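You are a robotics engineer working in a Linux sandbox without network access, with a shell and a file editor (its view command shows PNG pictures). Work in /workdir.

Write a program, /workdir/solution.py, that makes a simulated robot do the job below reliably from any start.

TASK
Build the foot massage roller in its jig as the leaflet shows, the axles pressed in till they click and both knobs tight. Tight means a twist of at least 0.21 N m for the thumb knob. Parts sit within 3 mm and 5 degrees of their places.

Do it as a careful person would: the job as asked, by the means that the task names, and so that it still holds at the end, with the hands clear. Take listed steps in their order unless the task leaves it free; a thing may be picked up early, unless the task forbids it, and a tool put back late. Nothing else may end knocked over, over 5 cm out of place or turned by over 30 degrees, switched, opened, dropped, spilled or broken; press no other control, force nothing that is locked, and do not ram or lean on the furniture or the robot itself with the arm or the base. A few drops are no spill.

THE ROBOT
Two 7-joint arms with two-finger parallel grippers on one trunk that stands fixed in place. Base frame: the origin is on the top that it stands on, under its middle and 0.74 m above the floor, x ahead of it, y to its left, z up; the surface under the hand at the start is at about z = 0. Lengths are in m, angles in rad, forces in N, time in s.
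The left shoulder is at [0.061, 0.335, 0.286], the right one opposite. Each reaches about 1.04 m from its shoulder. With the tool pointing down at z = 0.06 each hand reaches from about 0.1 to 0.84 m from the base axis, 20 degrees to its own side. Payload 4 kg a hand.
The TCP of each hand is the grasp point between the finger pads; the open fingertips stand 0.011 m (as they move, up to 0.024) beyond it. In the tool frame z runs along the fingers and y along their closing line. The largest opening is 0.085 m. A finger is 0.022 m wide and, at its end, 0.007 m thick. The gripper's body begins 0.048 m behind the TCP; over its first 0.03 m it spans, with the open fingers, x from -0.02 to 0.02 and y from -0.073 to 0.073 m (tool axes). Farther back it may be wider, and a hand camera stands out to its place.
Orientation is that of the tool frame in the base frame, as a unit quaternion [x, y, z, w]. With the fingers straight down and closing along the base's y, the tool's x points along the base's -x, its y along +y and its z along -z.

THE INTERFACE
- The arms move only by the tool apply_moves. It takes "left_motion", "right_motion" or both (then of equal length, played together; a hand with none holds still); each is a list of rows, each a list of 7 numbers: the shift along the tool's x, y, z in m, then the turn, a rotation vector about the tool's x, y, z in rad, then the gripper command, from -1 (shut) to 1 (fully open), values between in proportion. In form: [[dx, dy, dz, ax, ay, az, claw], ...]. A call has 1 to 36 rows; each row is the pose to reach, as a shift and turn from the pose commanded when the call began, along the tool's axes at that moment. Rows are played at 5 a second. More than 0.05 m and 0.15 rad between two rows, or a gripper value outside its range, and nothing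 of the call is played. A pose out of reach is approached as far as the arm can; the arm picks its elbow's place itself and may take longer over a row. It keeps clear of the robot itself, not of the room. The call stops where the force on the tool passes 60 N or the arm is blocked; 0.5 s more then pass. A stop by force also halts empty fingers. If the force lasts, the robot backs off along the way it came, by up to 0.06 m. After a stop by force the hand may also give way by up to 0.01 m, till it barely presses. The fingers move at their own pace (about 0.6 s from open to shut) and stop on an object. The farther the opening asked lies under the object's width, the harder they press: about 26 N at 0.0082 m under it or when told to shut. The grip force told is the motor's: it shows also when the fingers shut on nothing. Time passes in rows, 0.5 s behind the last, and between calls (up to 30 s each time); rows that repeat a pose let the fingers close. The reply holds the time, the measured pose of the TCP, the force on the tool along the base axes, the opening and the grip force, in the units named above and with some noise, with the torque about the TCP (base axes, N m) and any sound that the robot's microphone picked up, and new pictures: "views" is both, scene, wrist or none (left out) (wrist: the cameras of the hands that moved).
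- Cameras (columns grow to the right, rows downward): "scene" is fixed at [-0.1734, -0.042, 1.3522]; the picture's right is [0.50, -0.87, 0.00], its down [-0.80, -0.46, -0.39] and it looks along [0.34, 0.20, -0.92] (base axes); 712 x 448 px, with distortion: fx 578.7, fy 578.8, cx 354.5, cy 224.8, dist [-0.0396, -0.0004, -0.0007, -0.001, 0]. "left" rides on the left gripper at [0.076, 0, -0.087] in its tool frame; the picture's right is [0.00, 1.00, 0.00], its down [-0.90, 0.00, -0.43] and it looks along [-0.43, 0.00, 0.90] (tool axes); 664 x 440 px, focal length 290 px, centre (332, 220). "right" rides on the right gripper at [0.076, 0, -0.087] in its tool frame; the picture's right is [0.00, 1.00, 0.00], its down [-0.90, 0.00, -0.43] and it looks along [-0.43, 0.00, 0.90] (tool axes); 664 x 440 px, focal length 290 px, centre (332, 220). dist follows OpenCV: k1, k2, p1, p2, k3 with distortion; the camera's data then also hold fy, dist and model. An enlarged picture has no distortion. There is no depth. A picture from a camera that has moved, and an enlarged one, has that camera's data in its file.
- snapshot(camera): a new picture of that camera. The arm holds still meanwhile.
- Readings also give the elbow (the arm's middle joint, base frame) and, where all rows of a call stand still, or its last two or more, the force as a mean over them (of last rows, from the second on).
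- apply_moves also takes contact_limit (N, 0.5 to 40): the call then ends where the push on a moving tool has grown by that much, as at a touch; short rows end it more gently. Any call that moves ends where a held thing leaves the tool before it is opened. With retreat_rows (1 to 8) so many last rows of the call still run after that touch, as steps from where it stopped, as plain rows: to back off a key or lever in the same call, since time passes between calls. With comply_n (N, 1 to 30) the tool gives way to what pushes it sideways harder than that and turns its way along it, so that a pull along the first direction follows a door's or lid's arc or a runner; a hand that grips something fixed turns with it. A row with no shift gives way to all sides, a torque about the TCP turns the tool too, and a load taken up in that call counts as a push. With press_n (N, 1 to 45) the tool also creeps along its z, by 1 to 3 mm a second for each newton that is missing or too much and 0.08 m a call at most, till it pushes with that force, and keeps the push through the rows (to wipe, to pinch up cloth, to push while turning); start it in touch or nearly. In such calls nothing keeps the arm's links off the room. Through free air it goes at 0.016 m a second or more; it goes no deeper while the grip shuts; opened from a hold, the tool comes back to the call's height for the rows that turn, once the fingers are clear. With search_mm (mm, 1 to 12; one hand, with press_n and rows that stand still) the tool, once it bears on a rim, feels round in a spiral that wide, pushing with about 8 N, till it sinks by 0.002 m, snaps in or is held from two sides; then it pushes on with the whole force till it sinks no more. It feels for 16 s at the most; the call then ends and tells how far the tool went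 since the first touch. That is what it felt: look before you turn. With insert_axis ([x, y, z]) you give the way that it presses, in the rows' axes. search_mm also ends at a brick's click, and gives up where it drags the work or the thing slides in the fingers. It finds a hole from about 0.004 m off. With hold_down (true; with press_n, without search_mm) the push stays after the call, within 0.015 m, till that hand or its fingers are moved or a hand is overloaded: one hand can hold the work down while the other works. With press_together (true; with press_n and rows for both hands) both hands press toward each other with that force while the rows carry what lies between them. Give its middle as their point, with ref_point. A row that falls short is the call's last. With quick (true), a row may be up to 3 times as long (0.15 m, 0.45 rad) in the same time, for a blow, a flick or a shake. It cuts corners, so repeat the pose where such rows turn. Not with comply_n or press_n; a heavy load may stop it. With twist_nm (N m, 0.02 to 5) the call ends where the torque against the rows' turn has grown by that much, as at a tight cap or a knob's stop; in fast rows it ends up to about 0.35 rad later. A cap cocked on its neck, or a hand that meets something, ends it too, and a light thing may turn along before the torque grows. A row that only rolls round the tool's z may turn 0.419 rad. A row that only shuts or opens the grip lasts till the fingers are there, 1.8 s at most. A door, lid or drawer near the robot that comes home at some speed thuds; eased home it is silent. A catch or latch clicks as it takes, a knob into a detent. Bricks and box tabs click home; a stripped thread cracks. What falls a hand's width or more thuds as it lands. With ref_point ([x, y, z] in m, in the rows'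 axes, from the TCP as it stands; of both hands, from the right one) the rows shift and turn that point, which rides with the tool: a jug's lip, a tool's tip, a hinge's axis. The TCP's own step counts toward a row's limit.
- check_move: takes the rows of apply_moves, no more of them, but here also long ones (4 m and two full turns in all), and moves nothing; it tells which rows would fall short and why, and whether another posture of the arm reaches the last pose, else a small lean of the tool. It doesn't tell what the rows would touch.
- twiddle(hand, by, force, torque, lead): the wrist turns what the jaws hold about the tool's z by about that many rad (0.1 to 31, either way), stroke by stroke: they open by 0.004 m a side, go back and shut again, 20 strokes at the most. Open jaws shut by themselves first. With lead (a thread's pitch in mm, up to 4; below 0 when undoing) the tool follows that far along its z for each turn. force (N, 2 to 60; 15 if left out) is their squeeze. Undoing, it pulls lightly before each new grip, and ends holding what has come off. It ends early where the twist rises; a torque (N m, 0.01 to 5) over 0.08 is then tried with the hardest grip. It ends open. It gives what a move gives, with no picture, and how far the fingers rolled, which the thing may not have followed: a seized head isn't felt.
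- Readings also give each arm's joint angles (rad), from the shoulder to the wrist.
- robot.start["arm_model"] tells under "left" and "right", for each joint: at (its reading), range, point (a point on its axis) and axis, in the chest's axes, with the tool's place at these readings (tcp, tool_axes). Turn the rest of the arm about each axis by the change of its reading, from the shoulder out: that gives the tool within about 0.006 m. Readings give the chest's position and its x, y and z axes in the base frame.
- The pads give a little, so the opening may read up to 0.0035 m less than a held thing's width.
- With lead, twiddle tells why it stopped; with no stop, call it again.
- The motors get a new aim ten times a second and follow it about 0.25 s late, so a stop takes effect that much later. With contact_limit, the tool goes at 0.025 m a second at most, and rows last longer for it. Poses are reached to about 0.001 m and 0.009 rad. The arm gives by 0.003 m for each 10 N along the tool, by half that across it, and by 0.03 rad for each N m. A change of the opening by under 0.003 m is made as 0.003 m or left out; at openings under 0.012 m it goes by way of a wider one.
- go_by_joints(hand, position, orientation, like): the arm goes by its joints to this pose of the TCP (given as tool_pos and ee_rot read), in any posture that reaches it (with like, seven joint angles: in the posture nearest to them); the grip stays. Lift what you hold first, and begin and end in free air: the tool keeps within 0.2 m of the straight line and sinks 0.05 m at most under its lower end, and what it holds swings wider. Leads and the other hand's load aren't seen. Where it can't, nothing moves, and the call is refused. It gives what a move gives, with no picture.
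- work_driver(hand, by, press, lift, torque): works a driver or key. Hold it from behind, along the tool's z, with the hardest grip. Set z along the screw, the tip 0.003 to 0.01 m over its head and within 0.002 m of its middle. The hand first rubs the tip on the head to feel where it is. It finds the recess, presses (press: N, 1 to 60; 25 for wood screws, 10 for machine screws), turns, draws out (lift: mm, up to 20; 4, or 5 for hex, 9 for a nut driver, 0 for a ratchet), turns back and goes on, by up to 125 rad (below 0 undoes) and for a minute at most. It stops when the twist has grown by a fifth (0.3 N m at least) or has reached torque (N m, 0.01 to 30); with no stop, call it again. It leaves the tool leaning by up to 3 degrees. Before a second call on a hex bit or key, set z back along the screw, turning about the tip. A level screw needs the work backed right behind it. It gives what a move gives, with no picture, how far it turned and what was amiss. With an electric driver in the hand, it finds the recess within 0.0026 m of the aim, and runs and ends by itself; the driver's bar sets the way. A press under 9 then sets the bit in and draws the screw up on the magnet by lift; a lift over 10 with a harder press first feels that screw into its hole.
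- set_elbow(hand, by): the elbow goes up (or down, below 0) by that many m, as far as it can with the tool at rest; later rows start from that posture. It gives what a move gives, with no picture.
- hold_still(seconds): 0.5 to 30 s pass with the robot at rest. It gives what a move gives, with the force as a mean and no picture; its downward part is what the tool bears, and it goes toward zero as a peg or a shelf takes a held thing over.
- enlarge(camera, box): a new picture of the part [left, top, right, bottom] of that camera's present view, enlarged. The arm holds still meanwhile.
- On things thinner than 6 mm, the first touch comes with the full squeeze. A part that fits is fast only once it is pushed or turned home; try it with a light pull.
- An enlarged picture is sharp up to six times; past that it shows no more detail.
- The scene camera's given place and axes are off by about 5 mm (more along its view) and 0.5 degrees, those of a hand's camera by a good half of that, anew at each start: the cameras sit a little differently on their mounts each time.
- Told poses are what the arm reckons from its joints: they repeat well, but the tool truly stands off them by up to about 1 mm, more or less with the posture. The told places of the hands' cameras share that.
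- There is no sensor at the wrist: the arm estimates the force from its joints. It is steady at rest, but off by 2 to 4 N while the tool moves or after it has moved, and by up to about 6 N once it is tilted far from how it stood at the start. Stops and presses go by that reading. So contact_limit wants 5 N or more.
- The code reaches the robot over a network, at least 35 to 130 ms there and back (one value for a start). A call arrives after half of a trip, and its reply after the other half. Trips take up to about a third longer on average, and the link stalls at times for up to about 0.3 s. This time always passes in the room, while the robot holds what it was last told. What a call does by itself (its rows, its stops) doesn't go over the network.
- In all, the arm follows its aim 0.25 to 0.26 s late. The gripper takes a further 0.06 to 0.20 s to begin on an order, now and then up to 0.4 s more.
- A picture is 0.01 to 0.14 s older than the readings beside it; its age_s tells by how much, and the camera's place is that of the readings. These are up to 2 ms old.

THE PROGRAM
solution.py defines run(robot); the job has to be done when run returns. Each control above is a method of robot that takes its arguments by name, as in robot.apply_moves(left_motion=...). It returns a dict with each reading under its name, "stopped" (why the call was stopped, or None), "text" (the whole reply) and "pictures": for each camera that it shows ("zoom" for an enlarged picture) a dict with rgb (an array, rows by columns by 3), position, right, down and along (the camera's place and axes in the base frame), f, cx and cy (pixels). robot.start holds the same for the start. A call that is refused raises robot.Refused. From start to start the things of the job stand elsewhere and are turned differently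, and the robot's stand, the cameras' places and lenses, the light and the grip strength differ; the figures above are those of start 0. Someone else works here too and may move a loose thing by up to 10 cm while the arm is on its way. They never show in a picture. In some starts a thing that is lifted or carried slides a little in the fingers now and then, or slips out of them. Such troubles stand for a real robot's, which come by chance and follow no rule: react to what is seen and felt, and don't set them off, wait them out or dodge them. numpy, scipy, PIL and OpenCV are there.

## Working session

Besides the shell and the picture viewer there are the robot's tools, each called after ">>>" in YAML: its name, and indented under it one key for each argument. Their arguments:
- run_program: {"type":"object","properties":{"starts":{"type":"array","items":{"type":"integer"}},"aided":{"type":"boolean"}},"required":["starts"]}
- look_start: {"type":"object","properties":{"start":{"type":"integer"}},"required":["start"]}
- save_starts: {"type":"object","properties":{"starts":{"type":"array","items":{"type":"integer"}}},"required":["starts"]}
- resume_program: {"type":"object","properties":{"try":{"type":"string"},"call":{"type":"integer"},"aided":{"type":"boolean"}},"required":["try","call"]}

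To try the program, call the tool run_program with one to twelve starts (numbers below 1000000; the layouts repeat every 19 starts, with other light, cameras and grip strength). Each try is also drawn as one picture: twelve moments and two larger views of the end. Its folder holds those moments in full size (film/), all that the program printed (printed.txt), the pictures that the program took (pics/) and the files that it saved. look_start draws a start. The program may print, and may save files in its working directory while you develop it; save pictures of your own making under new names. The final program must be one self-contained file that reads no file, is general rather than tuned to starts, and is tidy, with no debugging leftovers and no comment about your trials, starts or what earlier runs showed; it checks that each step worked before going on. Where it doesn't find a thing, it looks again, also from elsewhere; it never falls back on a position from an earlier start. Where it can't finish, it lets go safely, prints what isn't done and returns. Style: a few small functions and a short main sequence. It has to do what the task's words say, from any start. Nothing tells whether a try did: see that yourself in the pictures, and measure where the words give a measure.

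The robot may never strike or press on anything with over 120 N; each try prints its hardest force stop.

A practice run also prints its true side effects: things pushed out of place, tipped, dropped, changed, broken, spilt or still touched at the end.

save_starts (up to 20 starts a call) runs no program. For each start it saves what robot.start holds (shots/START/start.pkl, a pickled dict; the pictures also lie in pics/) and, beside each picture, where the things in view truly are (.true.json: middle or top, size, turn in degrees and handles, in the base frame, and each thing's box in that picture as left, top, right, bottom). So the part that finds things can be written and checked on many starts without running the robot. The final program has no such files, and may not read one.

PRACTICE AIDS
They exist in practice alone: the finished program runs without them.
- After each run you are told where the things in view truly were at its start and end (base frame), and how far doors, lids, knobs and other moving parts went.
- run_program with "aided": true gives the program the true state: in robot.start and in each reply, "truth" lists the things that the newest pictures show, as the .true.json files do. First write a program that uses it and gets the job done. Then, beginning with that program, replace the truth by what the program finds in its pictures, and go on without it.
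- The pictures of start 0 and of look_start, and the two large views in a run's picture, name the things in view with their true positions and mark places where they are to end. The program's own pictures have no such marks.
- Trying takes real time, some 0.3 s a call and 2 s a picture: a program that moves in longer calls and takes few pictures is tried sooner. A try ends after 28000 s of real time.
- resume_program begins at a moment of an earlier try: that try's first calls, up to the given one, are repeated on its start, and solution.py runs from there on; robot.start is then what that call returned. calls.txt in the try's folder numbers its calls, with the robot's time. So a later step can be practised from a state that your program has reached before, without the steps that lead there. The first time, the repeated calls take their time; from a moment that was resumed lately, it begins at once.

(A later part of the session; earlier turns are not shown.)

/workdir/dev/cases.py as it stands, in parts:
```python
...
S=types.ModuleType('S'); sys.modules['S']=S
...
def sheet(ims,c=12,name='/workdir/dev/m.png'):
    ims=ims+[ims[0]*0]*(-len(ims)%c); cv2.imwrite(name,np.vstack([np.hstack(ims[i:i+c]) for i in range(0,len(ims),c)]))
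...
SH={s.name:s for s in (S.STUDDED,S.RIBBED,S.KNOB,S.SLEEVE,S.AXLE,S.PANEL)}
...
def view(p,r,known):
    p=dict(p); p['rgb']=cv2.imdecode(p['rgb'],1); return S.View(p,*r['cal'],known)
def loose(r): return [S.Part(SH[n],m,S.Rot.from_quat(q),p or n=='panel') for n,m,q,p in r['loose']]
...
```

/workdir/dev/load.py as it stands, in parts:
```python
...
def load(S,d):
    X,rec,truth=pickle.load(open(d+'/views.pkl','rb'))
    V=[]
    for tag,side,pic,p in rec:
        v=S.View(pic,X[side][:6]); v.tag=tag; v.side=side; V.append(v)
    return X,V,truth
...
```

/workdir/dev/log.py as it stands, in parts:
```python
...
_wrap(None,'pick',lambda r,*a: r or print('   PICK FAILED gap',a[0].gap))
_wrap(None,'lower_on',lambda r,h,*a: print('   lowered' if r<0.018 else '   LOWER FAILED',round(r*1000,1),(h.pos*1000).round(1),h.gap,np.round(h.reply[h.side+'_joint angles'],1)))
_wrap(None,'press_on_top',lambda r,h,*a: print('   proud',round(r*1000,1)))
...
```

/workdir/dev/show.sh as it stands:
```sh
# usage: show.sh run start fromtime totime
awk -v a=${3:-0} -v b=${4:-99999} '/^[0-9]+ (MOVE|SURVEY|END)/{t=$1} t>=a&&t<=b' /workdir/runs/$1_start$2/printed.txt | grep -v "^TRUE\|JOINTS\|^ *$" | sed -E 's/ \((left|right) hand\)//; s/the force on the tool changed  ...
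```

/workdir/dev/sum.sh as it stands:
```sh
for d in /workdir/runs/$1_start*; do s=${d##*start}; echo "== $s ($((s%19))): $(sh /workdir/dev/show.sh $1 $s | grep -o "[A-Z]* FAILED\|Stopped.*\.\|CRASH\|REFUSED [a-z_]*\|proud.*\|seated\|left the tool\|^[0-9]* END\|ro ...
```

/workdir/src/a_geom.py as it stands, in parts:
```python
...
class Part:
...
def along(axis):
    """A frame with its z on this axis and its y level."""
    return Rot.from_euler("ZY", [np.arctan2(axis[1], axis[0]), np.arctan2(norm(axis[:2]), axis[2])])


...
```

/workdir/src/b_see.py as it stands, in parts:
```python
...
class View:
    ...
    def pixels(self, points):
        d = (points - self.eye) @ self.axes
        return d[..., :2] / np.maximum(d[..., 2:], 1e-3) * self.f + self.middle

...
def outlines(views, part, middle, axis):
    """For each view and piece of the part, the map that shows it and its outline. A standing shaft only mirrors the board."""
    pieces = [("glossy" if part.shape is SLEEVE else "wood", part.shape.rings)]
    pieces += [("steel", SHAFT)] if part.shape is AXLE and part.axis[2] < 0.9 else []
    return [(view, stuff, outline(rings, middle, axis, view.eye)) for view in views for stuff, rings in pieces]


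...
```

>>> run_program:
  starts: [95,96,97,98,99,100,101,102,103,106]
  aided: true

```text
start 95: the program ran to its end; ended at 1507 s after 801 calls; force stops 0; side effects: none; picture: runs/020_start95/film.png
truly, at the start (base frame, m): side panel middle [0.367, 0.188, 0.034], turned -90.0 degrees; dark studded roller middle [0.414, 0.567, 0.032], turned -93.0 degrees; pale studded roller middle [0.159, 0.44, 0.032], turned -160.0 degrees; dark ribbed roller middle [0.297, 0.428, 0.027], turned -42.0 degrees; pale ribbed roller middle [0.136, 0.368, 0.02], turned 19.0 degrees; pale ribbed roller middle [0.387, 0.515, 0.027], turned 100.0 degrees; dark ribbed roller middle [0.227, 0.442, 0.027], turned -114.0 degrees; pale studded roller middle [0.453, 0.5, 0.032], turned 146.0 degrees; dark studded roller middle [0.24, 0.378, 0.032], turned -102.0 degrees; pale studded roller middle [0.433, 0.412, 0.032], turned -159.0 degrees; spacer sleeve middle [0.362, -0.032, 0.069], turned -90.0 degrees; spacer sleeve middle [0.362, -0.112, 0.069], turned -90.0 degrees; roller axle middle [0.277, -0.012, 0.085], turned -90.0 degrees; roller axle middle [0.277, -0.077, 0.085], turned -90.0 degrees; roller axle middle [0.277, -0.142, 0.085], turned -90.0 degrees; thumb knob middle [0.208, -0.017, 0.025], turned -143.0 degrees
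truly, at the end (base frame, m): side panel middle [0.222, 0.187, 0.148], turned -90.0 degrees; pale studded roller middle [0.233, 0.142, 0.121], turned -142.0 degrees; dark studded roller middle [0.233, 0.234, 0.085], turned 129.0 degrees; pale studded roller middle [0.233, 0.234, 0.121], turned 96.0 degrees; dark ribbed roller middle [0.233, 0.187, 0.045], turned -119.0 degrees; pale ribbed roller middle [0.233, 0.188, 0.099], turned -108.0 degrees; pale ribbed roller middle [0.232, 0.188, 0.072], turned 14.0 degrees; dark ribbed roller middle [0.233, 0.187, 0.125], turned 126.0 degrees; pale studded roller middle [0.233, 0.234, 0.05], turned 22.0 degrees; dark studded roller middle [0.233, 0.141, 0.085], turned -127.0 degrees; pale studded roller middle [0.233, 0.142, 0.05], turned -25.0 degrees; spacer sleeve middle [0.217, 0.282, 0.085], turned -106.0 degrees; spacer sleeve middle [0.218, 0.093, 0.085], turned -99.0 degrees; roller axle middle [0.233, 0.234, 0.085], turned -75.0 degrees; roller axle middle [0.233, 0.188, 0.085], turned -60.0 degrees; roller axle middle [0.233, 0.142, 0.085], turned -60.0 degrees

start 96: the program ran to its end; ended at 1171 s after 869 calls; force stops 0; side effects: none; picture: runs/020_start96/film.png
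truly, at the start (base frame, m): side panel middle [0.417, 0.188, 0.034], turned -90.0 degrees; pale studded roller middle [0.159, 0.507, 0.018], turned 146.0 degrees; dark studded roller middle [0.489, 0.51, 0.032], turned 78.0 degrees; dark ribbed roller middle [0.352, 0.429, 0.027], turned -114.0 degrees; pale ribbed roller middle [0.265, 0.377, 0.027], turned 58.0 degrees; pale ribbed roller middle [0.454, 0.578, 0.027], turned 87.0 degrees; dark ribbed roller middle [0.232, 0.46, 0.027], turned 20.0 degrees; pale studded roller middle [0.376, 0.556, 0.032], turned -115.0 degrees; dark studded roller middle [0.157, 0.355, 0.017], turned -90.0 degrees; pale studded roller middle [0.474, 0.438, 0.032], turned 84.0 degrees; spacer sleeve middle [0.412, -0.032, 0.069], turned -90.0 degrees; spacer sleeve middle [0.412, -0.112, 0.069], turned -90.0 degrees; roller axle middle [0.327, -0.012, 0.085], turned -90.0 degrees; roller axle middle [0.327, -0.077, 0.085], turned -90.0 degrees; roller axle middle [0.327, -0.142, 0.085], turned -90.0 degrees; thumb knob middle [0.158, -0.021, 0.011], turned 165.0 degrees
truly, at the end (base frame, m): side panel middle [0.417, 0.188, 0.034], turned -90.0 degrees; pale studded roller middle [0.159, 0.507, 0.018], turned 146.0 degrees; dark studded roller middle [0.283, 0.234, 0.085], turned -15.0 degrees; pale studded roller middle [0.181, 0.599, 0.024], turned -112.0 degrees; dark ribbed roller middle [0.284, 0.188, 0.045], turned 167.0 degrees; pale ribbed roller middle [0.265, 0.377, 0.027], turned 58.0 degrees; pale ribbed roller middle [0.283, 0.188, 0.072], turned -1.0 degrees; dark ribbed roller middle [0.232, 0.46, 0.027], turned 20.0 degrees; pale studded roller middle [0.283, 0.233, 0.05], turned 158.0 degrees; dark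 studded roller middle [0.353, 0.271, 0.031], turned 107.0 degrees; pale studded roller middle [0.284, 0.142, 0.05], turned -47.0 degrees; spacer sleeve middle [0.412, -0.032, 0.069], turned -90.0 degrees; spacer sleeve middle [0.412, -0.112, 0.069], turned -90.0 degrees; roller axle middle [0.283, 0.234, 0.085], turned -60.0 degrees; roller axle middle [0.283, 0.188, 0.085], turned -75.0 degrees; roller axle middle [0.283, 0.142, 0.085], turned 45.0 degrees

start 97: the program ran to its end; ended at 2615 s after 1489 calls; force stops 0; side effects: none; picture: runs/020_start97/film.png
truly, at the start (base frame, m): side panel middle [0.367, 0.238, 0.034], turned -90.0 degrees; pale studded roller middle [0.123, 0.635, 0.018], turned -177.0 degrees; dark studded roller middle [0.433, 0.473, 0.032], turned -128.0 degrees; pale studded roller middle [0.192, 0.482, 0.032], turned -90.0 degrees; dark ribbed roller middle [0.321, 0.474, 0.027], turned 28.0 degrees; pale ribbed roller middle [0.272, 0.414, 0.027], turned -90.0 degrees; pale ribbed roller middle [0.324, 0.532, 0.027], turned -82.0 degrees; dark ribbed roller middle [0.222, 0.566, 0.027], turned -108.0 degrees; pale studded roller middle [0.326, 0.612, 0.032], turned -32.0 degrees; dark studded roller middle [0.125, 0.408, 0.018], turned 158.0 degrees; pale studded roller middle [0.401, 0.612, 0.032], turned -47.0 degrees; spacer sleeve middle [0.362, 0.018, 0.069], turned -90.0 degrees; spacer sleeve middle [0.362, -0.062, 0.069], turned -90.0 degrees; roller axle middle [0.277, 0.038, 0.085], turned -90.0 degrees; roller axle middle [0.277, -0.027, 0.085], turned -90.0 degrees; roller axle middle [0.277, -0.092, 0.085], turned -90.0 degrees
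truly, at the end (base frame, m): side panel middle [0.222, 0.238, 0.148], turned -90.0 degrees; pale studded roller middle [0.234, 0.191, 0.121], turned 94.0 degrees; dark studded roller middle [0.233, 0.283, 0.085], turned 111.0 degrees; pale studded roller middle [0.234, 0.283, 0.05], turned -126.0 degrees; dark ribbed roller middle [0.233, 0.237, 0.045], turned -103.0 degrees; pale ribbed roller middle [0.233, 0.237, 0.072], turned 174.0 degrees; pale ribbed roller middle [0.233, 0.238, 0.099], turned -20.0 degrees; dark ribbed roller middle [0.233, 0.238, 0.125], turned 117.0 degrees; pale studded roller middle [0.234, 0.191, 0.05], turned -172.0 degrees; dark studded roller middle [0.234, 0.191, 0.085], turned 129.0 degrees; pale studded roller middle [0.233, 0.283, 0.121], turned -136.0 degrees; spacer sleeve middle [0.219, 0.144, 0.085], turned -128.0 degrees; spacer sleeve middle [0.218, 0.331, 0.085], turned 0.0 degrees; roller axle middle [0.233, 0.283, 0.085], turned -46.0 degrees; roller axle middle [0.233, 0.237, 0.085], turned -60.0 degrees; roller axle middle [0.233, 0.191, 0.085], turned -60.0 degrees

start 98: the program ran to its end; ended at 1622 s after 844 calls; force stops 0; side effects: none; picture: runs/020_start98/film.png
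truly, at the start (base frame, m): side panel middle [0.417, 0.088, 0.034], turned -90.0 degrees; dark studded roller middle [0.475, 0.356, 0.032], turned 32.0 degrees; pale studded roller middle [0.166, 0.324, 0.017], turned 81.0 degrees; dark ribbed roller middle [0.38, 0.353, 0.027], turned 61.0 degrees; pale ribbed roller middle [0.281, 0.25, 0.027], turned 150.0 degrees; pale ribbed roller middle [0.406, 0.435, 0.027], turned -172.0 degrees; dark ribbed roller middle [0.3, 0.363, 0.027], turned -68.0 degrees; pale studded roller middle [0.323, 0.435, 0.032], turned -91.0 degrees; dark studded roller middle [0.214, 0.243, 0.032], turned 95.0 degrees; pale studded roller middle [0.489, 0.417, 0.032], turned -109.0 degrees; spacer sleeve middle [0.412, -0.132, 0.069], turned -90.0 degrees; spacer sleeve middle [0.412, -0.212, 0.069], turned -90.0 degrees; roller axle middle [0.327, -0.112, 0.085], turned -90.0 degrees; roller axle middle [0.327, -0.177, 0.085], turned -90.0 degrees; roller axle middle [0.327, -0.242, 0.085], turned -90.0 degrees; thumb knob middle [0.203, -0.119, 0.025], turned 47.0 degrees
truly, at the end (base frame, m): side panel middle [0.272, 0.088, 0.148], turned -91.0 degrees; pale studded roller middle [0.284, 0.135, 0.121], turned 147.0 degrees; dark studded roller middle [0.283, 0.135, 0.085], turned -62.0 degrees; pale studded roller middle [0.283, 0.043, 0.121], turned 169.0 degrees; dark ribbed roller middle [0.283, 0.089, 0.045], turned 4.0 degrees; pale ribbed roller middle [0.283, 0.089, 0.099], turned 119.0 degrees; pale ribbed roller middle [0.283, 0.089, 0.072], turned 70.0 degrees; dark ribbed roller middle [0.283, 0.089, 0.125], turned -43.0 degrees; pale studded roller middle [0.283, 0.043, 0.05], turned 140.0 degrees; dark studded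 roller middle [0.283, 0.043, 0.085], turned 80.0 degrees; pale studded roller middle [0.283, 0.134, 0.05], turned 152.0 degrees; spacer sleeve middle [0.267, -0.005, 0.085], turned 142.0 degrees; spacer sleeve middle [0.269, 0.183, 0.085], turned -38.0 degrees; roller axle middle [0.283, 0.135, 0.085], turned -60.0 degrees; roller axle middle [0.283, 0.089, 0.085], turned -60.0 degrees; roller axle middle [0.283, 0.043, 0.085], turned 27.0 degrees

start 99: the program ran to its end; ended at 882 s after 735 calls; force stops 0; side effects: none; picture: runs/020_start99/film.png
truly, at the start (base frame, m): side panel middle [0.417, 0.188, 0.034], turned -90.0 degrees; pale studded roller middle [0.283, 0.577, 0.032], turned -164.0 degrees; dark studded roller middle [0.387, 0.541, 0.032], turned 176.0 degrees; pale studded roller middle [0.151, 0.441, 0.018], turned 159.0 degrees; dark ribbed roller middle [0.367, 0.476, 0.027], turned 163.0 degrees; pale ribbed roller middle [0.31, 0.344, 0.027], turned -176.0 degrees; pale ribbed roller middle [0.449, 0.579, 0.027], turned -74.0 degrees; dark ribbed roller middle [0.163, 0.543, 0.013], turned 54.0 degrees; pale studded roller middle [0.448, 0.49, 0.032], turned 82.0 degrees; dark studded roller middle [0.178, 0.365, 0.018], turned 116.0 degrees; pale studded roller middle [0.352, 0.597, 0.032], turned -97.0 degrees; spacer sleeve middle [0.412, -0.032, 0.069], turned -90.0 degrees; spacer sleeve middle [0.412, -0.112, 0.069], turned -90.0 degrees; roller axle middle [0.327, -0.012, 0.085], turned -90.0 degrees; roller axle middle [0.327, -0.077, 0.085], turned -90.0 degrees; roller axle middle [0.327, -0.142, 0.085], turned -90.0 degrees
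truly, at the end (base frame, m): side panel middle [0.417, 0.188, 0.034], turned -90.0 degrees; pale studded roller middle [0.283, 0.577, 0.032], turned -164.0 degrees; dark studded roller middle [0.387, 0.541, 0.032], turned 176.0 degrees; pale studded roller middle [0.151, 0.441, 0.018], turned 159.0 degrees; dark ribbed roller middle [0.367, 0.476, 0.027], turned 163.0 degrees; pale ribbed roller middle [0.31, 0.344, 0.027], turned -176.0 degrees; pale ribbed roller middle [0.449, 0.579, 0.027], turned -74.0 degrees; dark ribbed roller middle [0.163, 0.543, 0.013], turned 54.0 degrees; pale studded roller middle [0.448, 0.49, 0.032], turned 82.0 degrees; dark studded roller middle [0.178, 0.365, 0.018], turned 116.0 degrees; pale studded roller middle [0.352, 0.597, 0.032], turned -97.0 degrees; spacer sleeve middle [0.412, -0.032, 0.069], turned -90.0 degrees; spacer sleeve middle [0.412, -0.112, 0.069], turned -90.0 degrees; roller axle middle [0.283, 0.235, 0.085], turned -60.0 degrees; roller axle middle [0.368, 0.15, 0.021], turned -170.0 degrees; roller axle middle [0.283, 0.189, 0.085], turned -75.0 degrees

start 100: the program ran to its end; ended at 1589 s after 828 calls; force stops 0; side effects: none; picture: runs/020_start100/film.png
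truly, at the start (base frame, m): side panel middle [0.417, 0.188, 0.034], turned -90.0 degrees; pale studded roller middle [0.161, 0.543, 0.017], turned 89.0 degrees; dark studded roller middle [0.428, 0.442, 0.032], turned 8.0 degrees; pale studded roller middle [0.163, 0.429, 0.017], turned -87.0 degrees; dark ribbed roller middle [0.336, 0.416, 0.027], turned -1.0 degrees; pale ribbed roller middle [0.322, 0.364, 0.027], turned -90.0 degrees; pale ribbed roller middle [0.44, 0.593, 0.027], turned 98.0 degrees; dark ribbed roller middle [0.272, 0.461, 0.027], turned 127.0 degrees; pale studded roller middle [0.36, 0.565, 0.032], turned 70.0 degrees; dark studded roller middle [0.155, 0.361, 0.018], turned 127.0 degrees; pale studded roller middle [0.476, 0.499, 0.032], turned -34.0 degrees; spacer sleeve middle [0.412, -0.032, 0.069], turned -90.0 degrees; spacer sleeve middle [0.412, -0.112, 0.069], turned -90.0 degrees; roller axle middle [0.327, -0.012, 0.085], turned -90.0 degrees; roller axle middle [0.327, -0.077, 0.085], turned -90.0 degrees; roller axle middle [0.327, -0.142, 0.085], turned -90.0 degrees
truly, at the end (base frame, m): side panel middle [0.272, 0.188, 0.148], turned -90.0 degrees; pale studded roller middle [0.282, 0.234, 0.085], turned -57.0 degrees; dark studded roller middle [0.282, 0.235, 0.05], turned -56.0 degrees; pale studded roller middle [0.283, 0.142, 0.121], turned 40.0 degrees; dark ribbed roller middle [0.283, 0.188, 0.125], turned -130.0 degrees; pale ribbed roller middle [0.282, 0.188, 0.099], turned 146.0 degrees; pale ribbed roller middle [0.283, 0.188, 0.072], turned 13.0 degrees; dark ribbed roller middle [0.283, 0.189, 0.045], turned 45.0 degrees; pale studded roller middle [0.284, 0.142, 0.05], turned -49.0 degrees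; dark studded roller middle [0.283, 0.143, 0.085], turned 58.0 degrees; pale studded roller middle [0.37, 0.218, 0.031], turned 91.0 degrees; spacer sleeve middle [0.268, 0.282, 0.085], turned -90.0 degrees; spacer sleeve middle [0.269, 0.094, 0.085], turned -51.0 degrees; roller axle middle [0.283, 0.234, 0.085], turned -60.0 degrees; roller axle middle [0.283, 0.188, 0.085], turned -74.0 degrees; roller axle middle [0.283, 0.142, 0.085], turned -60.0 degrees

start 101: the program ran to its end; ended at 1359 s after 848 calls; force stops 0; side effects: none; picture: runs/020_start101/film.png
truly, at the start (base frame, m): side panel middle [0.417, -0.012, 0.034], turned -90.0 degrees; pale studded roller middle [0.164, 0.238, 0.018], turned 115.0 degrees; dark studded roller middle [0.494, 0.214, 0.032], turned 43.0 degrees; pale studded roller middle [0.222, 0.314, 0.032], turned -132.0 degrees; dark ribbed roller middle [0.355, 0.323, 0.027], turned 114.0 degrees; pale ribbed roller middle [0.269, 0.151, 0.027], turned 159.0 degrees; pale ribbed roller middle [0.463, 0.299, 0.027], turned 18.0 degrees; dark ribbed roller middle [0.151, 0.347, 0.013], turned -29.0 degrees; pale studded roller middle [0.43, 0.36, 0.032], turned -167.0 degrees; dark studded roller middle [0.16, 0.2, 0.017], turned 95.0 degrees; pale studded roller middle [0.357, 0.384, 0.032], turned 96.0 degrees; spacer sleeve middle [0.412, -0.232, 0.069], turned -90.0 degrees; spacer sleeve middle [0.412, -0.312, 0.069], turned -90.0 degrees; roller axle middle [0.327, -0.212, 0.085], turned -90.0 degrees; roller axle middle [0.327, -0.277, 0.085], turned -90.0 degrees; roller axle middle [0.327, -0.342, 0.085], turned -90.0 degrees
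truly, at the end (base frame, m): side panel middle [0.355, -0.078, 0.022], turned -93.0 degrees; pale studded roller middle [0.282, 0.034, 0.121], turned 94.0 degrees; dark studded roller middle [0.283, 0.034, 0.085], turned 140.0 degrees; pale studded roller middle [0.284, 0.034, 0.05], turned -179.0 degrees; dark ribbed roller middle [0.283, -0.011, 0.045], turned 158.0 degrees; pale ribbed roller middle [0.283, -0.012, 0.099], turned 112.0 degrees; pale ribbed roller middle [0.283, -0.012, 0.072], turned -28.0 degrees; dark ribbed roller middle [0.284, -0.011, 0.125], turned -134.0 degrees; pale studded roller middle [0.283, -0.058, 0.05], turned 113.0 degrees; dark studded roller middle [0.282, -0.058, 0.085], turned -121.0 degrees; pale studded roller middle [0.283, -0.057, 0.121], turned -13.0 degrees; spacer sleeve middle [0.268, 0.083, 0.085], turned -36.0 degrees; spacer sleeve middle [0.269, -0.106, 0.085], turned -47.0 degrees; roller axle middle [0.283, 0.034, 0.085], turned -45.0 degrees; roller axle middle [0.283, -0.012, 0.085], turned -45.0 degrees; roller axle middle [0.283, -0.058, 0.085], turned -45.0 degrees

start 102: the program ran to its end; ended at 1697 s after 1251 calls; force stops 0; side effects: none; picture: runs/020_start102/film.png
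truly, at the start (base frame, m): side panel middle [0.417, 0.188, 0.034], turned -90.0 degrees; pale studded roller middle [0.161, 0.523, 0.018], turned -121.0 degrees; dark studded roller middle [0.409, 0.57, 0.032], turned 90.0 degrees; pale studded roller middle [0.214, 0.414, 0.032], turned 163.0 degrees; dark ribbed roller middle [0.449, 0.424, 0.027], turned 60.0 degrees; pale ribbed roller middle [0.322, 0.364, 0.027], turned -90.0 degrees; pale ribbed roller middle [0.354, 0.574, 0.027], turned -65.0 degrees; dark ribbed roller middle [0.239, 0.598, 0.027], turned -173.0 degrees; pale studded roller middle [0.467, 0.508, 0.032], turned 39.0 degrees; dark studded roller middle [0.167, 0.351, 0.017], turned -92.0 degrees; pale studded roller middle [0.322, 0.432, 0.032], turned -90.0 degrees; spacer sleeve middle [0.412, -0.032, 0.069], turned -90.0 degrees; spacer sleeve middle [0.412, -0.112, 0.069], turned -90.0 degrees; roller axle middle [0.327, -0.012, 0.085], turned -90.0 degrees; roller axle middle [0.327, -0.077, 0.085], turned -90.0 degrees; roller axle middle [0.327, -0.142, 0.085], turned -90.0 degrees
truly, at the end (base frame, m): side panel middle [0.351, 0.325, 0.022], turned -92.0 degrees; pale studded roller middle [0.283, 0.235, 0.121], turned 118.0 degrees; dark studded roller middle [0.284, 0.234, 0.085], turned 176.0 degrees; pale studded roller middle [0.283, 0.142, 0.121], turned 54.0 degrees; dark ribbed roller middle [0.284, 0.188, 0.045], turned -22.0 degrees; pale ribbed roller middle [0.283, 0.189, 0.099], turned -165.0 degrees; pale ribbed roller middle [0.284, 0.188, 0.072], turned -163.0 degrees; dark ribbed roller middle [0.283, 0.189, 0.125], turned 52.0 degrees; pale studded roller middle [0.284, 0.234, 0.05], turned -61.0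 degrees; dark studded roller middle [0.283, 0.142, 0.085], turned 37.0 degrees; pale studded roller middle [0.283, 0.142, 0.05], turned 145.0 degrees; spacer sleeve middle [0.268, 0.282, 0.085], turned -89.0 degrees; spacer sleeve middle [0.268, 0.094, 0.085], turned -120.0 degrees; roller axle middle [0.283, 0.234, 0.085], turned -60.0 degrees; roller axle middle [0.283, 0.142, 0.085], turned -137.0 degrees; roller axle middle [0.283, 0.188, 0.085], turned -75.0 degrees

start 103: the program ran to its end; ended at 1426 s after 740 calls; force stops 0; side effects: none; picture: runs/020_start103/film.png
truly, at the start (base frame, m): side panel middle [0.417, 0.288, 0.034], turned -90.0 degrees; dark studded roller middle [0.345, 0.524, 0.032], turned -47.0 degrees; pale studded roller middle [0.271, 0.67, 0.032], turned 74.0 degrees; dark ribbed roller middle [0.478, 0.605, 0.027], turned 145.0 degrees; pale ribbed roller middle [0.322, 0.464, 0.027], turned -90.0 degrees; pale ribbed roller middle [0.473, 0.535, 0.027], turned 1.0 degrees; dark ribbed roller middle [0.208, 0.539, 0.027], turned -23.0 degrees; pale studded roller middle [0.415, 0.642, 0.032], turned -71.0 degrees; dark studded roller middle [0.143, 0.46, 0.018], turned 38.0 degrees; pale studded roller middle [0.405, 0.561, 0.032], turned -167.0 degrees; spacer sleeve middle [0.412, 0.068, 0.069], turned -90.0 degrees; spacer sleeve middle [0.412, -0.012, 0.069], turned -90.0 degrees; roller axle middle [0.327, 0.088, 0.085], turned -90.0 degrees; roller axle middle [0.327, 0.023, 0.085], turned -90.0 degrees; roller axle middle [0.327, -0.042, 0.085], turned -90.0 degrees; thumb knob middle [0.215, 0.063, 0.025], turned -76.0 degrees
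truly, at the end (base frame, m): side panel middle [0.272, 0.289, 0.148], turned -90.0 degrees; pale studded roller middle [0.282, 0.242, 0.121], turned 65.0 degrees; dark studded roller middle [0.283, 0.334, 0.085], turned -125.0 degrees; pale studded roller middle [0.283, 0.243, 0.05], turned -34.0 degrees; dark ribbed roller middle [0.283, 0.288, 0.125], turned 40.0 degrees; pale ribbed roller middle [0.283, 0.288, 0.072], turned -164.0 degrees; pale ribbed roller middle [0.283, 0.289, 0.099], turned 166.0 degrees; dark ribbed roller middle [0.283, 0.288, 0.045], turned -124.0 degrees; pale studded roller middle [0.283, 0.334, 0.121], turned -85.0 degrees; dark studded roller middle [0.282, 0.242, 0.085], turned -38.0 degrees; pale studded roller middle [0.282, 0.334, 0.05], turned 79.0 degrees; spacer sleeve middle [0.269, 0.194, 0.085], turned -173.0 degrees; spacer sleeve middle [0.268, 0.383, 0.085], turned 15.0 degrees; roller axle middle [0.283, 0.334, 0.085], turned -60.0 degrees; roller axle middle [0.283, 0.288, 0.085], turned -74.0 degrees; roller axle middle [0.283, 0.242, 0.085], turned -105.0 degrees

start 106: the program ran to its end; ended at 1463 s after 746 calls; force stops 0; side effects: none; picture: runs/020_start106/film.png
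truly, at the start (base frame, m): side panel middle [0.417, 0.188, 0.034], turned -90.0 degrees; dark studded roller middle [0.322, 0.5, 0.032], turned -90.0 degrees; dark ribbed roller middle [0.498, 0.436, 0.027], turned 110.0 degrees; pale ribbed roller middle [0.322, 0.364, 0.027], turned -90.0 degrees; pale ribbed roller middle [0.458, 0.518, 0.027], turned 30.0 degrees; dark ribbed roller middle [0.266, 0.446, 0.027], turned -126.0 degrees; pale studded roller middle [0.402, 0.459, 0.032], turned 68.0 degrees; dark studded roller middle [0.203, 0.345, 0.032], turned -57.0 degrees; pale studded roller middle [0.38, 0.58, 0.032], turned -164.0 degrees; spacer sleeve middle [0.412, -0.032, 0.069], turned -90.0 degrees; spacer sleeve middle [0.412, -0.112, 0.069], turned -90.0 degrees; roller axle middle [0.327, -0.012, 0.085], turned -90.0 degrees; roller axle middle [0.327, -0.077, 0.085], turned -90.0 degrees; roller axle middle [0.327, -0.142, 0.085], turned -90.0 degrees; thumb knob middle [0.188, -0.16, 0.017], turned 85.0 degrees; thumb knob middle [0.275, -0.091, 0.025], turned -5.0 degrees
truly, at the end (base frame, m): side panel middle [0.272, 0.189, 0.148], turned -90.0 degrees; pale studded roller middle [0.283, 0.143, 0.121], turned -32.0 degrees; dark studded roller middle [0.283, 0.234, 0.085], turned -153.0 degrees; pale studded roller middle [0.283, 0.235, 0.121], turned -160.0 degrees; dark ribbed roller middle [0.283, 0.189, 0.125], turned -129.0 degrees; pale ribbed roller middle [0.283, 0.188, 0.099], turned -180.0 degrees; pale ribbed roller middle [0.283, 0.188, 0.072], turned -59.0 degrees; dark ribbed roller middle [0.283, 0.188, 0.045], turned -23.0 degrees; pale studded roller middle [0.283, 0.234, 0.05], turned -61.0 degrees; dark studded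 roller middle [0.283, 0.143, 0.085], turned -105.0 degrees; pale studded roller middle [0.283, 0.143, 0.05], turned 118.0 degrees; spacer sleeve middle [0.268, 0.095, 0.085], turned -51.0 degrees; spacer sleeve middle [0.268, 0.282, 0.085], turned -45.0 degrees; roller axle middle [0.283, 0.235, 0.085], turned -59.0 degrees; roller axle middle [0.283, 0.189, 0.085], turned -75.0 degrees; roller axle middle [0.283, 0.143, 0.085], turned -59.0 degrees
```

```bash
cd /workdir; sh dev/sum.sh 020 | sed 's/LOWER FAILED/LF/g'; grep -h "LOGERR" -A3 runs/020_*/printed.txt | head
```

```text
== 100 (5): 3x LF;proud -0.5;seated;2x rose to the torque;PICK FAILED;seated;2x rose to the torque;1577x END;
== 101 (6): REFUSED go_by_joints;4x LF;14x NONE FAILED;Stopped at the panel: it does not go in.;1347x END;
== 102 (7): LF;7x PICK FAILED;proud -0.5;4x LF;NONE FAILED;13x PICK FAILED;Stopped at the panel: it does not go in.;1688x END;
== 103 (8): 3x LF;proud -0.5;seated;2x rose to the torque;seated;2x rose to the torque;1419x END;
== 106 (11): 3x LF;proud -0.8;seated;2x rose to the torque;seated;2x rose to the torque;1452x END;
== 95 (0): LF;left the tool;2x LF;proud -0.6;seated;2x rose to the torque;PICK FAILED;seated;rose to the torque;1495x END;
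== 96 (1): LF;proud 0.3;LF;14x PICK FAILED;Stopped at the studded roller: it does not go in.;1154x END;
== 97 (2): 3x LF;PICK FAILED;NONE FAILED;PICK FAILED;LF;proud 0.2;seated;rose to the torque;14x PICK FAILED;Stopped at the knob: it does not go in.;2601x END;
== 98 (3): LF;proud -0.4;3x LF;proud -0.3;seated;2x rose to the torque;seated;2x rose to the torque;1610x END;
== 99 (4): LF;15x PICK FAILED;Stopped at the axle: it does not go in.;871x END;
```

```bash
cd /workdir; for s in 99 96 97; do echo "=== $s"; W=200 sh dev/show.sh 020 $s | grep -v "^ no " | tail -14; done; echo === 100; W=200 sh dev/show.sh 020 100 | grep -B2 -A4 "DROPPED stud" | head -8
```

```text
=== 99
787 MOVE left axle [105.6 -90.9 22. ] ax [-0.17 0.98 -0.02] lean 106 shift 2 NARROW head 180 -> rest [205. -201. 22.] [0. 1. -0.] head 180
 again None 1.74
 PICK FAILED gap 0.0256
802 SURVEY 0.09 0.00
 seen [0.085 0.027] 4 axle [105.5 -90.8 22. ] ax [-0.17 0.98 -0.02] 0.73
 truly roller axle [96. -39. 21.] 91 err [0. 0.4 -0.3]
827 MOVE left axle [105.5 -90.8 22. ] ax [-0.17 0.98 -0.02] lean 106 shift 2 NARROW head 180 -> rest [205. -201. 22.] [0. 1. -0.] head 180
 again None 1.71
 PICK FAILED gap 0.0265
839 SURVEY 0.09 0.00
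 seen [0.104 -0.079] 4 axle [105.5 -91. 22. ] ax [-0.17 0.98 -0.02] 0.72
 truly roller axle [96. -39. 21.] 91 err [-0. 0.2 -0.3]
Stopped at the axle: it does not go in. Not fitted: axle, studded roller, ribbed roller, studded roller, studded roller, ribbed roller, studded roller, studded roller, ribbed roller, studded roller, r
871 END
=== 96
1066 MOVE left studded roller [81.4 82.6 31.1] ax [0.96 0.28 0. ] lean -58 head 0 -> rest [205. -348. 32.] head 30
 again None inf
 PICK FAILED gap 0.0519
1081 SURVEY 0.09 0.09
 seen [0.083 0.082] 4 studded roller [81.4 82.6 31.1] ax [0.96 0.28 0. ] 0.95
 truly dark studded roller [81. 83. 31.] 90 err [0.5 -0.4 0.1]
1105 MOVE left studded roller [81.4 82.6 31.1] ax [0.96 0.28 0. ] lean -58 head 0 -> rest [205. -348. 32.] head 30
 again None inf
 PICK FAILED gap 0.0519
1120 SURVEY 0.09 0.09
 seen [0.084 0.082] 4 studded roller [81.2 82.7 31.1] ax [0.96 0.28 0. ] 0.95
 truly dark studded roller [81. 83. 31.] 90 err [0.3 -0.3 0.1]
Stopped at the studded roller: it does not go in. Not fitted: studded roller, studded roller, ribbed roller, studded roller, ribbed roller, sleeve, sleeve, panel, knob, knob
1154 END
=== 97
2431 MOVE left knob [137.8 -348.5 28.2] ax [-1. 0.01 0. ] lean -45 head 0 -> rest [205. -278. 25.] head 45
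 again None 1.64
 PICK FAILED gap 0.046
2468 SURVEY 0.12 -0.35
 seen [0.14 -0.348] 4 knob [137.9 -348.5 28.2] ax [-1. 0.01 0. ] 0.83
 truly thumb knob [141. -348. 28.] 90 err [-3.6 -0.1 0.2]
2510 MOVE left knob [137.9 -348.5 28.2] ax [-1. 0.01 0. ] lean -45 head 0 -> rest [205. -278. 25.] head 45
 again None 1.65
 PICK FAILED gap 0.046
2547 SURVEY 0.12 -0.35
 seen [0.14 -0.349] 4 knob [137.9 -348.5 28.2] ax [-1. 0.01 0. ] 0.86
 truly thumb knob [141. -348. 28.] 90 err [-3.6 -0.1 0.2]
Stopped at the knob: it does not go in. Not fitted: knob
2601 END
=== 100
245 MOVE left pale studded roller [203.4 310.9 31.7] lean 0 head 15 -> GOAL [11. 46. 93.] head 300
 again [-0.1 0.3 0. ] 0.42
 DROPPED studded roller [12. 46. 226.] 0.0
 LOWER FAILED inf [11.7 45.7 226.4] 0.0 [-0. -0. -0.4 2.2 -0. 1. 0.7]
279 MOVE left ribbed roller [-0.6 272.6 27.3] lean 8 head 30 -> GOAL [11. 0. 93.] head 300
 again [-0.1 0.1 0. ] 0.36
 lowered -0.6 [12.9 -2. 110.5] 0.0356 [0.2 0.4 -0.5 2.2 0.3 0.7 0.1]
```

```bash
cd /workdir/dev; cat > t29.py <<'E'
from cases import *
ims=[]
for st in (95,96,97,99,100,102):
    R=pickle.load(open(f'/workdir/runs/020_start{st}/rec.pkl','rb')); last=None
    for k,r in enumerate(R):
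        if r['kind']!='again' or (last is not None and np.linalg.norm(last-r['middle'])<0.004): continue
        last=r['middle']; known=loose([q for q in R[k:] if q['kind']=='survey'][0])
        v=view(r['wide'],r,known); p=S.Part(SH[r['shape']],r['middle'],S.along(r['axis']))
        im=v.rgb.copy(); im[v.explained>0]=im[v.explained>0]//2+np.uint8([0,60,0]); im=im[:,:,::-1].copy()
        if p.shape is not S.PANEL:
            for _,_,rim in S.outlines([v],p,p.middle,p.axis): cv2.polylines(im,[v.pixels(rim).round().astype(np.int32)],True,(0,0,255),2)
        im=cv2.resize(im,(332,220),interpolation=cv2.INTER_AREA); cv2.putText(im,f"{st} {r['time']:.0f}",(2,14),0,0.5,(0,0,255),1); ims.append(im)
sheet(ims,4)
E
python t29.py; cd ..; for s in 101 102; do echo "=== $s"; W=200 sh dev/show.sh 020 $s | grep -v "^ no " | grep -A13 "DROPPED panel"; done; W=200 sh dev/show.sh 020 97 | grep -v "^ no " | grep -A24 "DROPPED sleeve"
```

```text
=== 101
 DROPPED panel [70. 7. 216.] 0.0
 LOWER FAILED inf [70.3 6.9 216.5] 0.0 [0.5 0.4 -0.5 1.7 0.2 1.1 0.5]
924 SURVEY 0.07 0.01
 truly side panel [94. 6. 30.] 16 err [-0.6 -0.4 -1.7]
931 MOVE NONE FAILED panel
 play 946.1 r [92.8 52.4 51.4] err 67.7 0.01 cl10 F [-2.1, 2.5, 1.1] gap 0.0 ["stopped in row 19: CONTACT] 
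 PUSH right [90. 135. 50.] [94. -15. 50.] [93. 53. 209.]
948 SURVEY 0.09 0.05
 truly side panel [84. -64. 22.] 0 err [-0.3 -0.4 -1.2]
958 MOVE NONE FAILED panel
 play 977.0 l [89.8 58.8 42.6] err 34.3 0.00 cl10 F [-2.3, 1.3, 0.2] gap 0.0 ["stopped in row 4: CONTACT] 
 PUSH left [90. 64. 43.] [88. 25. 43.] [90. 59. 211.]
979 SURVEY 0.09 0.06
 truly side panel [84. -66. 22.] 0 err [0.6 0.8 1.1]
=== 102
 DROPPED panel [35. -4. 216.] 0.0
 LOWER FAILED inf [34.7 -4.3 216.2] 0.0 [0.2 0.1 -0.3 2.1 0. 1. 1. ]
1307 SURVEY 0.03 -0.00
 truly side panel [76. -6. 22.] 0 err [-0.1 -1.5 1. ]
1318 MOVE NONE FAILED panel
 PUSH right [81. -137. 45.] [82. 13. 45.] [83. 12. 211.]
1345 SURVEY 0.08 0.01
 truly side panel [79. 138. 22.] 0 err [0.1 -1. 0.4]
1372 MOVE left pale panel [78.8 136.5 22.4] ax [-0. 0. 1.] lean 8 head 0 -> GOAL [0. 0. 148.] head 0
 again None None
 PICK FAILED gap 0.0821
1380 SURVEY 0.08 0.14
 truly side panel [79. 138. 22.] 0 err [-0.5 -0.5 0.9]
1390 MOVE left pale panel [78.1 137. 22.9] lean 8 head 0 -> GOAL [0. 0. 148.] head 0
 DROPPED sleeve [138. -81. 295.] 0.0
 LOWER FAILED inf [138.4 -81.3 295.1] 0.0 [0.6 0.3 0.1 1.6 -0.1 1.5 -0.2]
704 SURVEY 0.14 -0.08
 seen [0.226 -0.119] 4 sleeve [229.4 -115.8 73.9] ax [0.11 0.22 0.97] 1.05
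 seen [0.232 -0.081] 4 sleeve [235.1 -80.2 23.5] ax [-0.22 -0.98 0. ] 0.61
 truly spacer sleeve [235. -80. 23.] 90 err [0.1 0.1 0.5]
733 MOVE left sleeve [229.4 -115.8 73.9] ax [0.11 0.22 0.97] lean 24 head 180 -> GOAL [-4. 94. 85.] head 45
 again None inf
 PICK FAILED gap 0.0364
752 SURVEY 0.23 -0.11
 seen [-0.128 0.068] 2 sleeve [-121.9 69.8 16.5] ax [0.31 -0.64 0.7 ] 0.99
775 MOVE left sleeve [140.2 -300.1 69. ] lean 16 head 315 -> GOAL [-4. 94. 85.] head 45
 again [-0.1 0.4 0. ] 0.25
 play 812.7 l [-0. 97.9 134.8] err 1.7 0.00 cl8 F [1.0, -0.5, 2.0] gap 0.02 ["stopped in row 3: CONTACT] 
 lowered 0.6 [-0. 97.9 134.8] 0.02 [0.3 0.2 0.7 2.4 -0.3 0.8 -0.1]
816 MOVE NONE FAILED sleeve
 PUSH right [234. -7. 46.] [202. -154. 46.] [203. -154. 210.]
852 SURVEY 0.20 -0.15
 seen [0.21 -0.221] 4 sleeve [208.1 -218.3 23.5] ax [0.21 0.98 0. ] 0.55
 seen [0.225 -0.169] 4 sleeve [222.8 -166.6 71.2] ax [0.09 0.12 0.99] 1.24
 truly spacer sleeve [208. -217. 23.] 90 err [-0. -0.9 0.5]
895 MOVE left sleeve [222.8 -166.6 71.2] ax [0.09 0.12 0.99] lean 8 head 180 -> GOAL [-4. -94. 85.] head 285
 again None inf
 PICK FAILED gap 0.0356
915 SURVEY 0.23 -0.16
```

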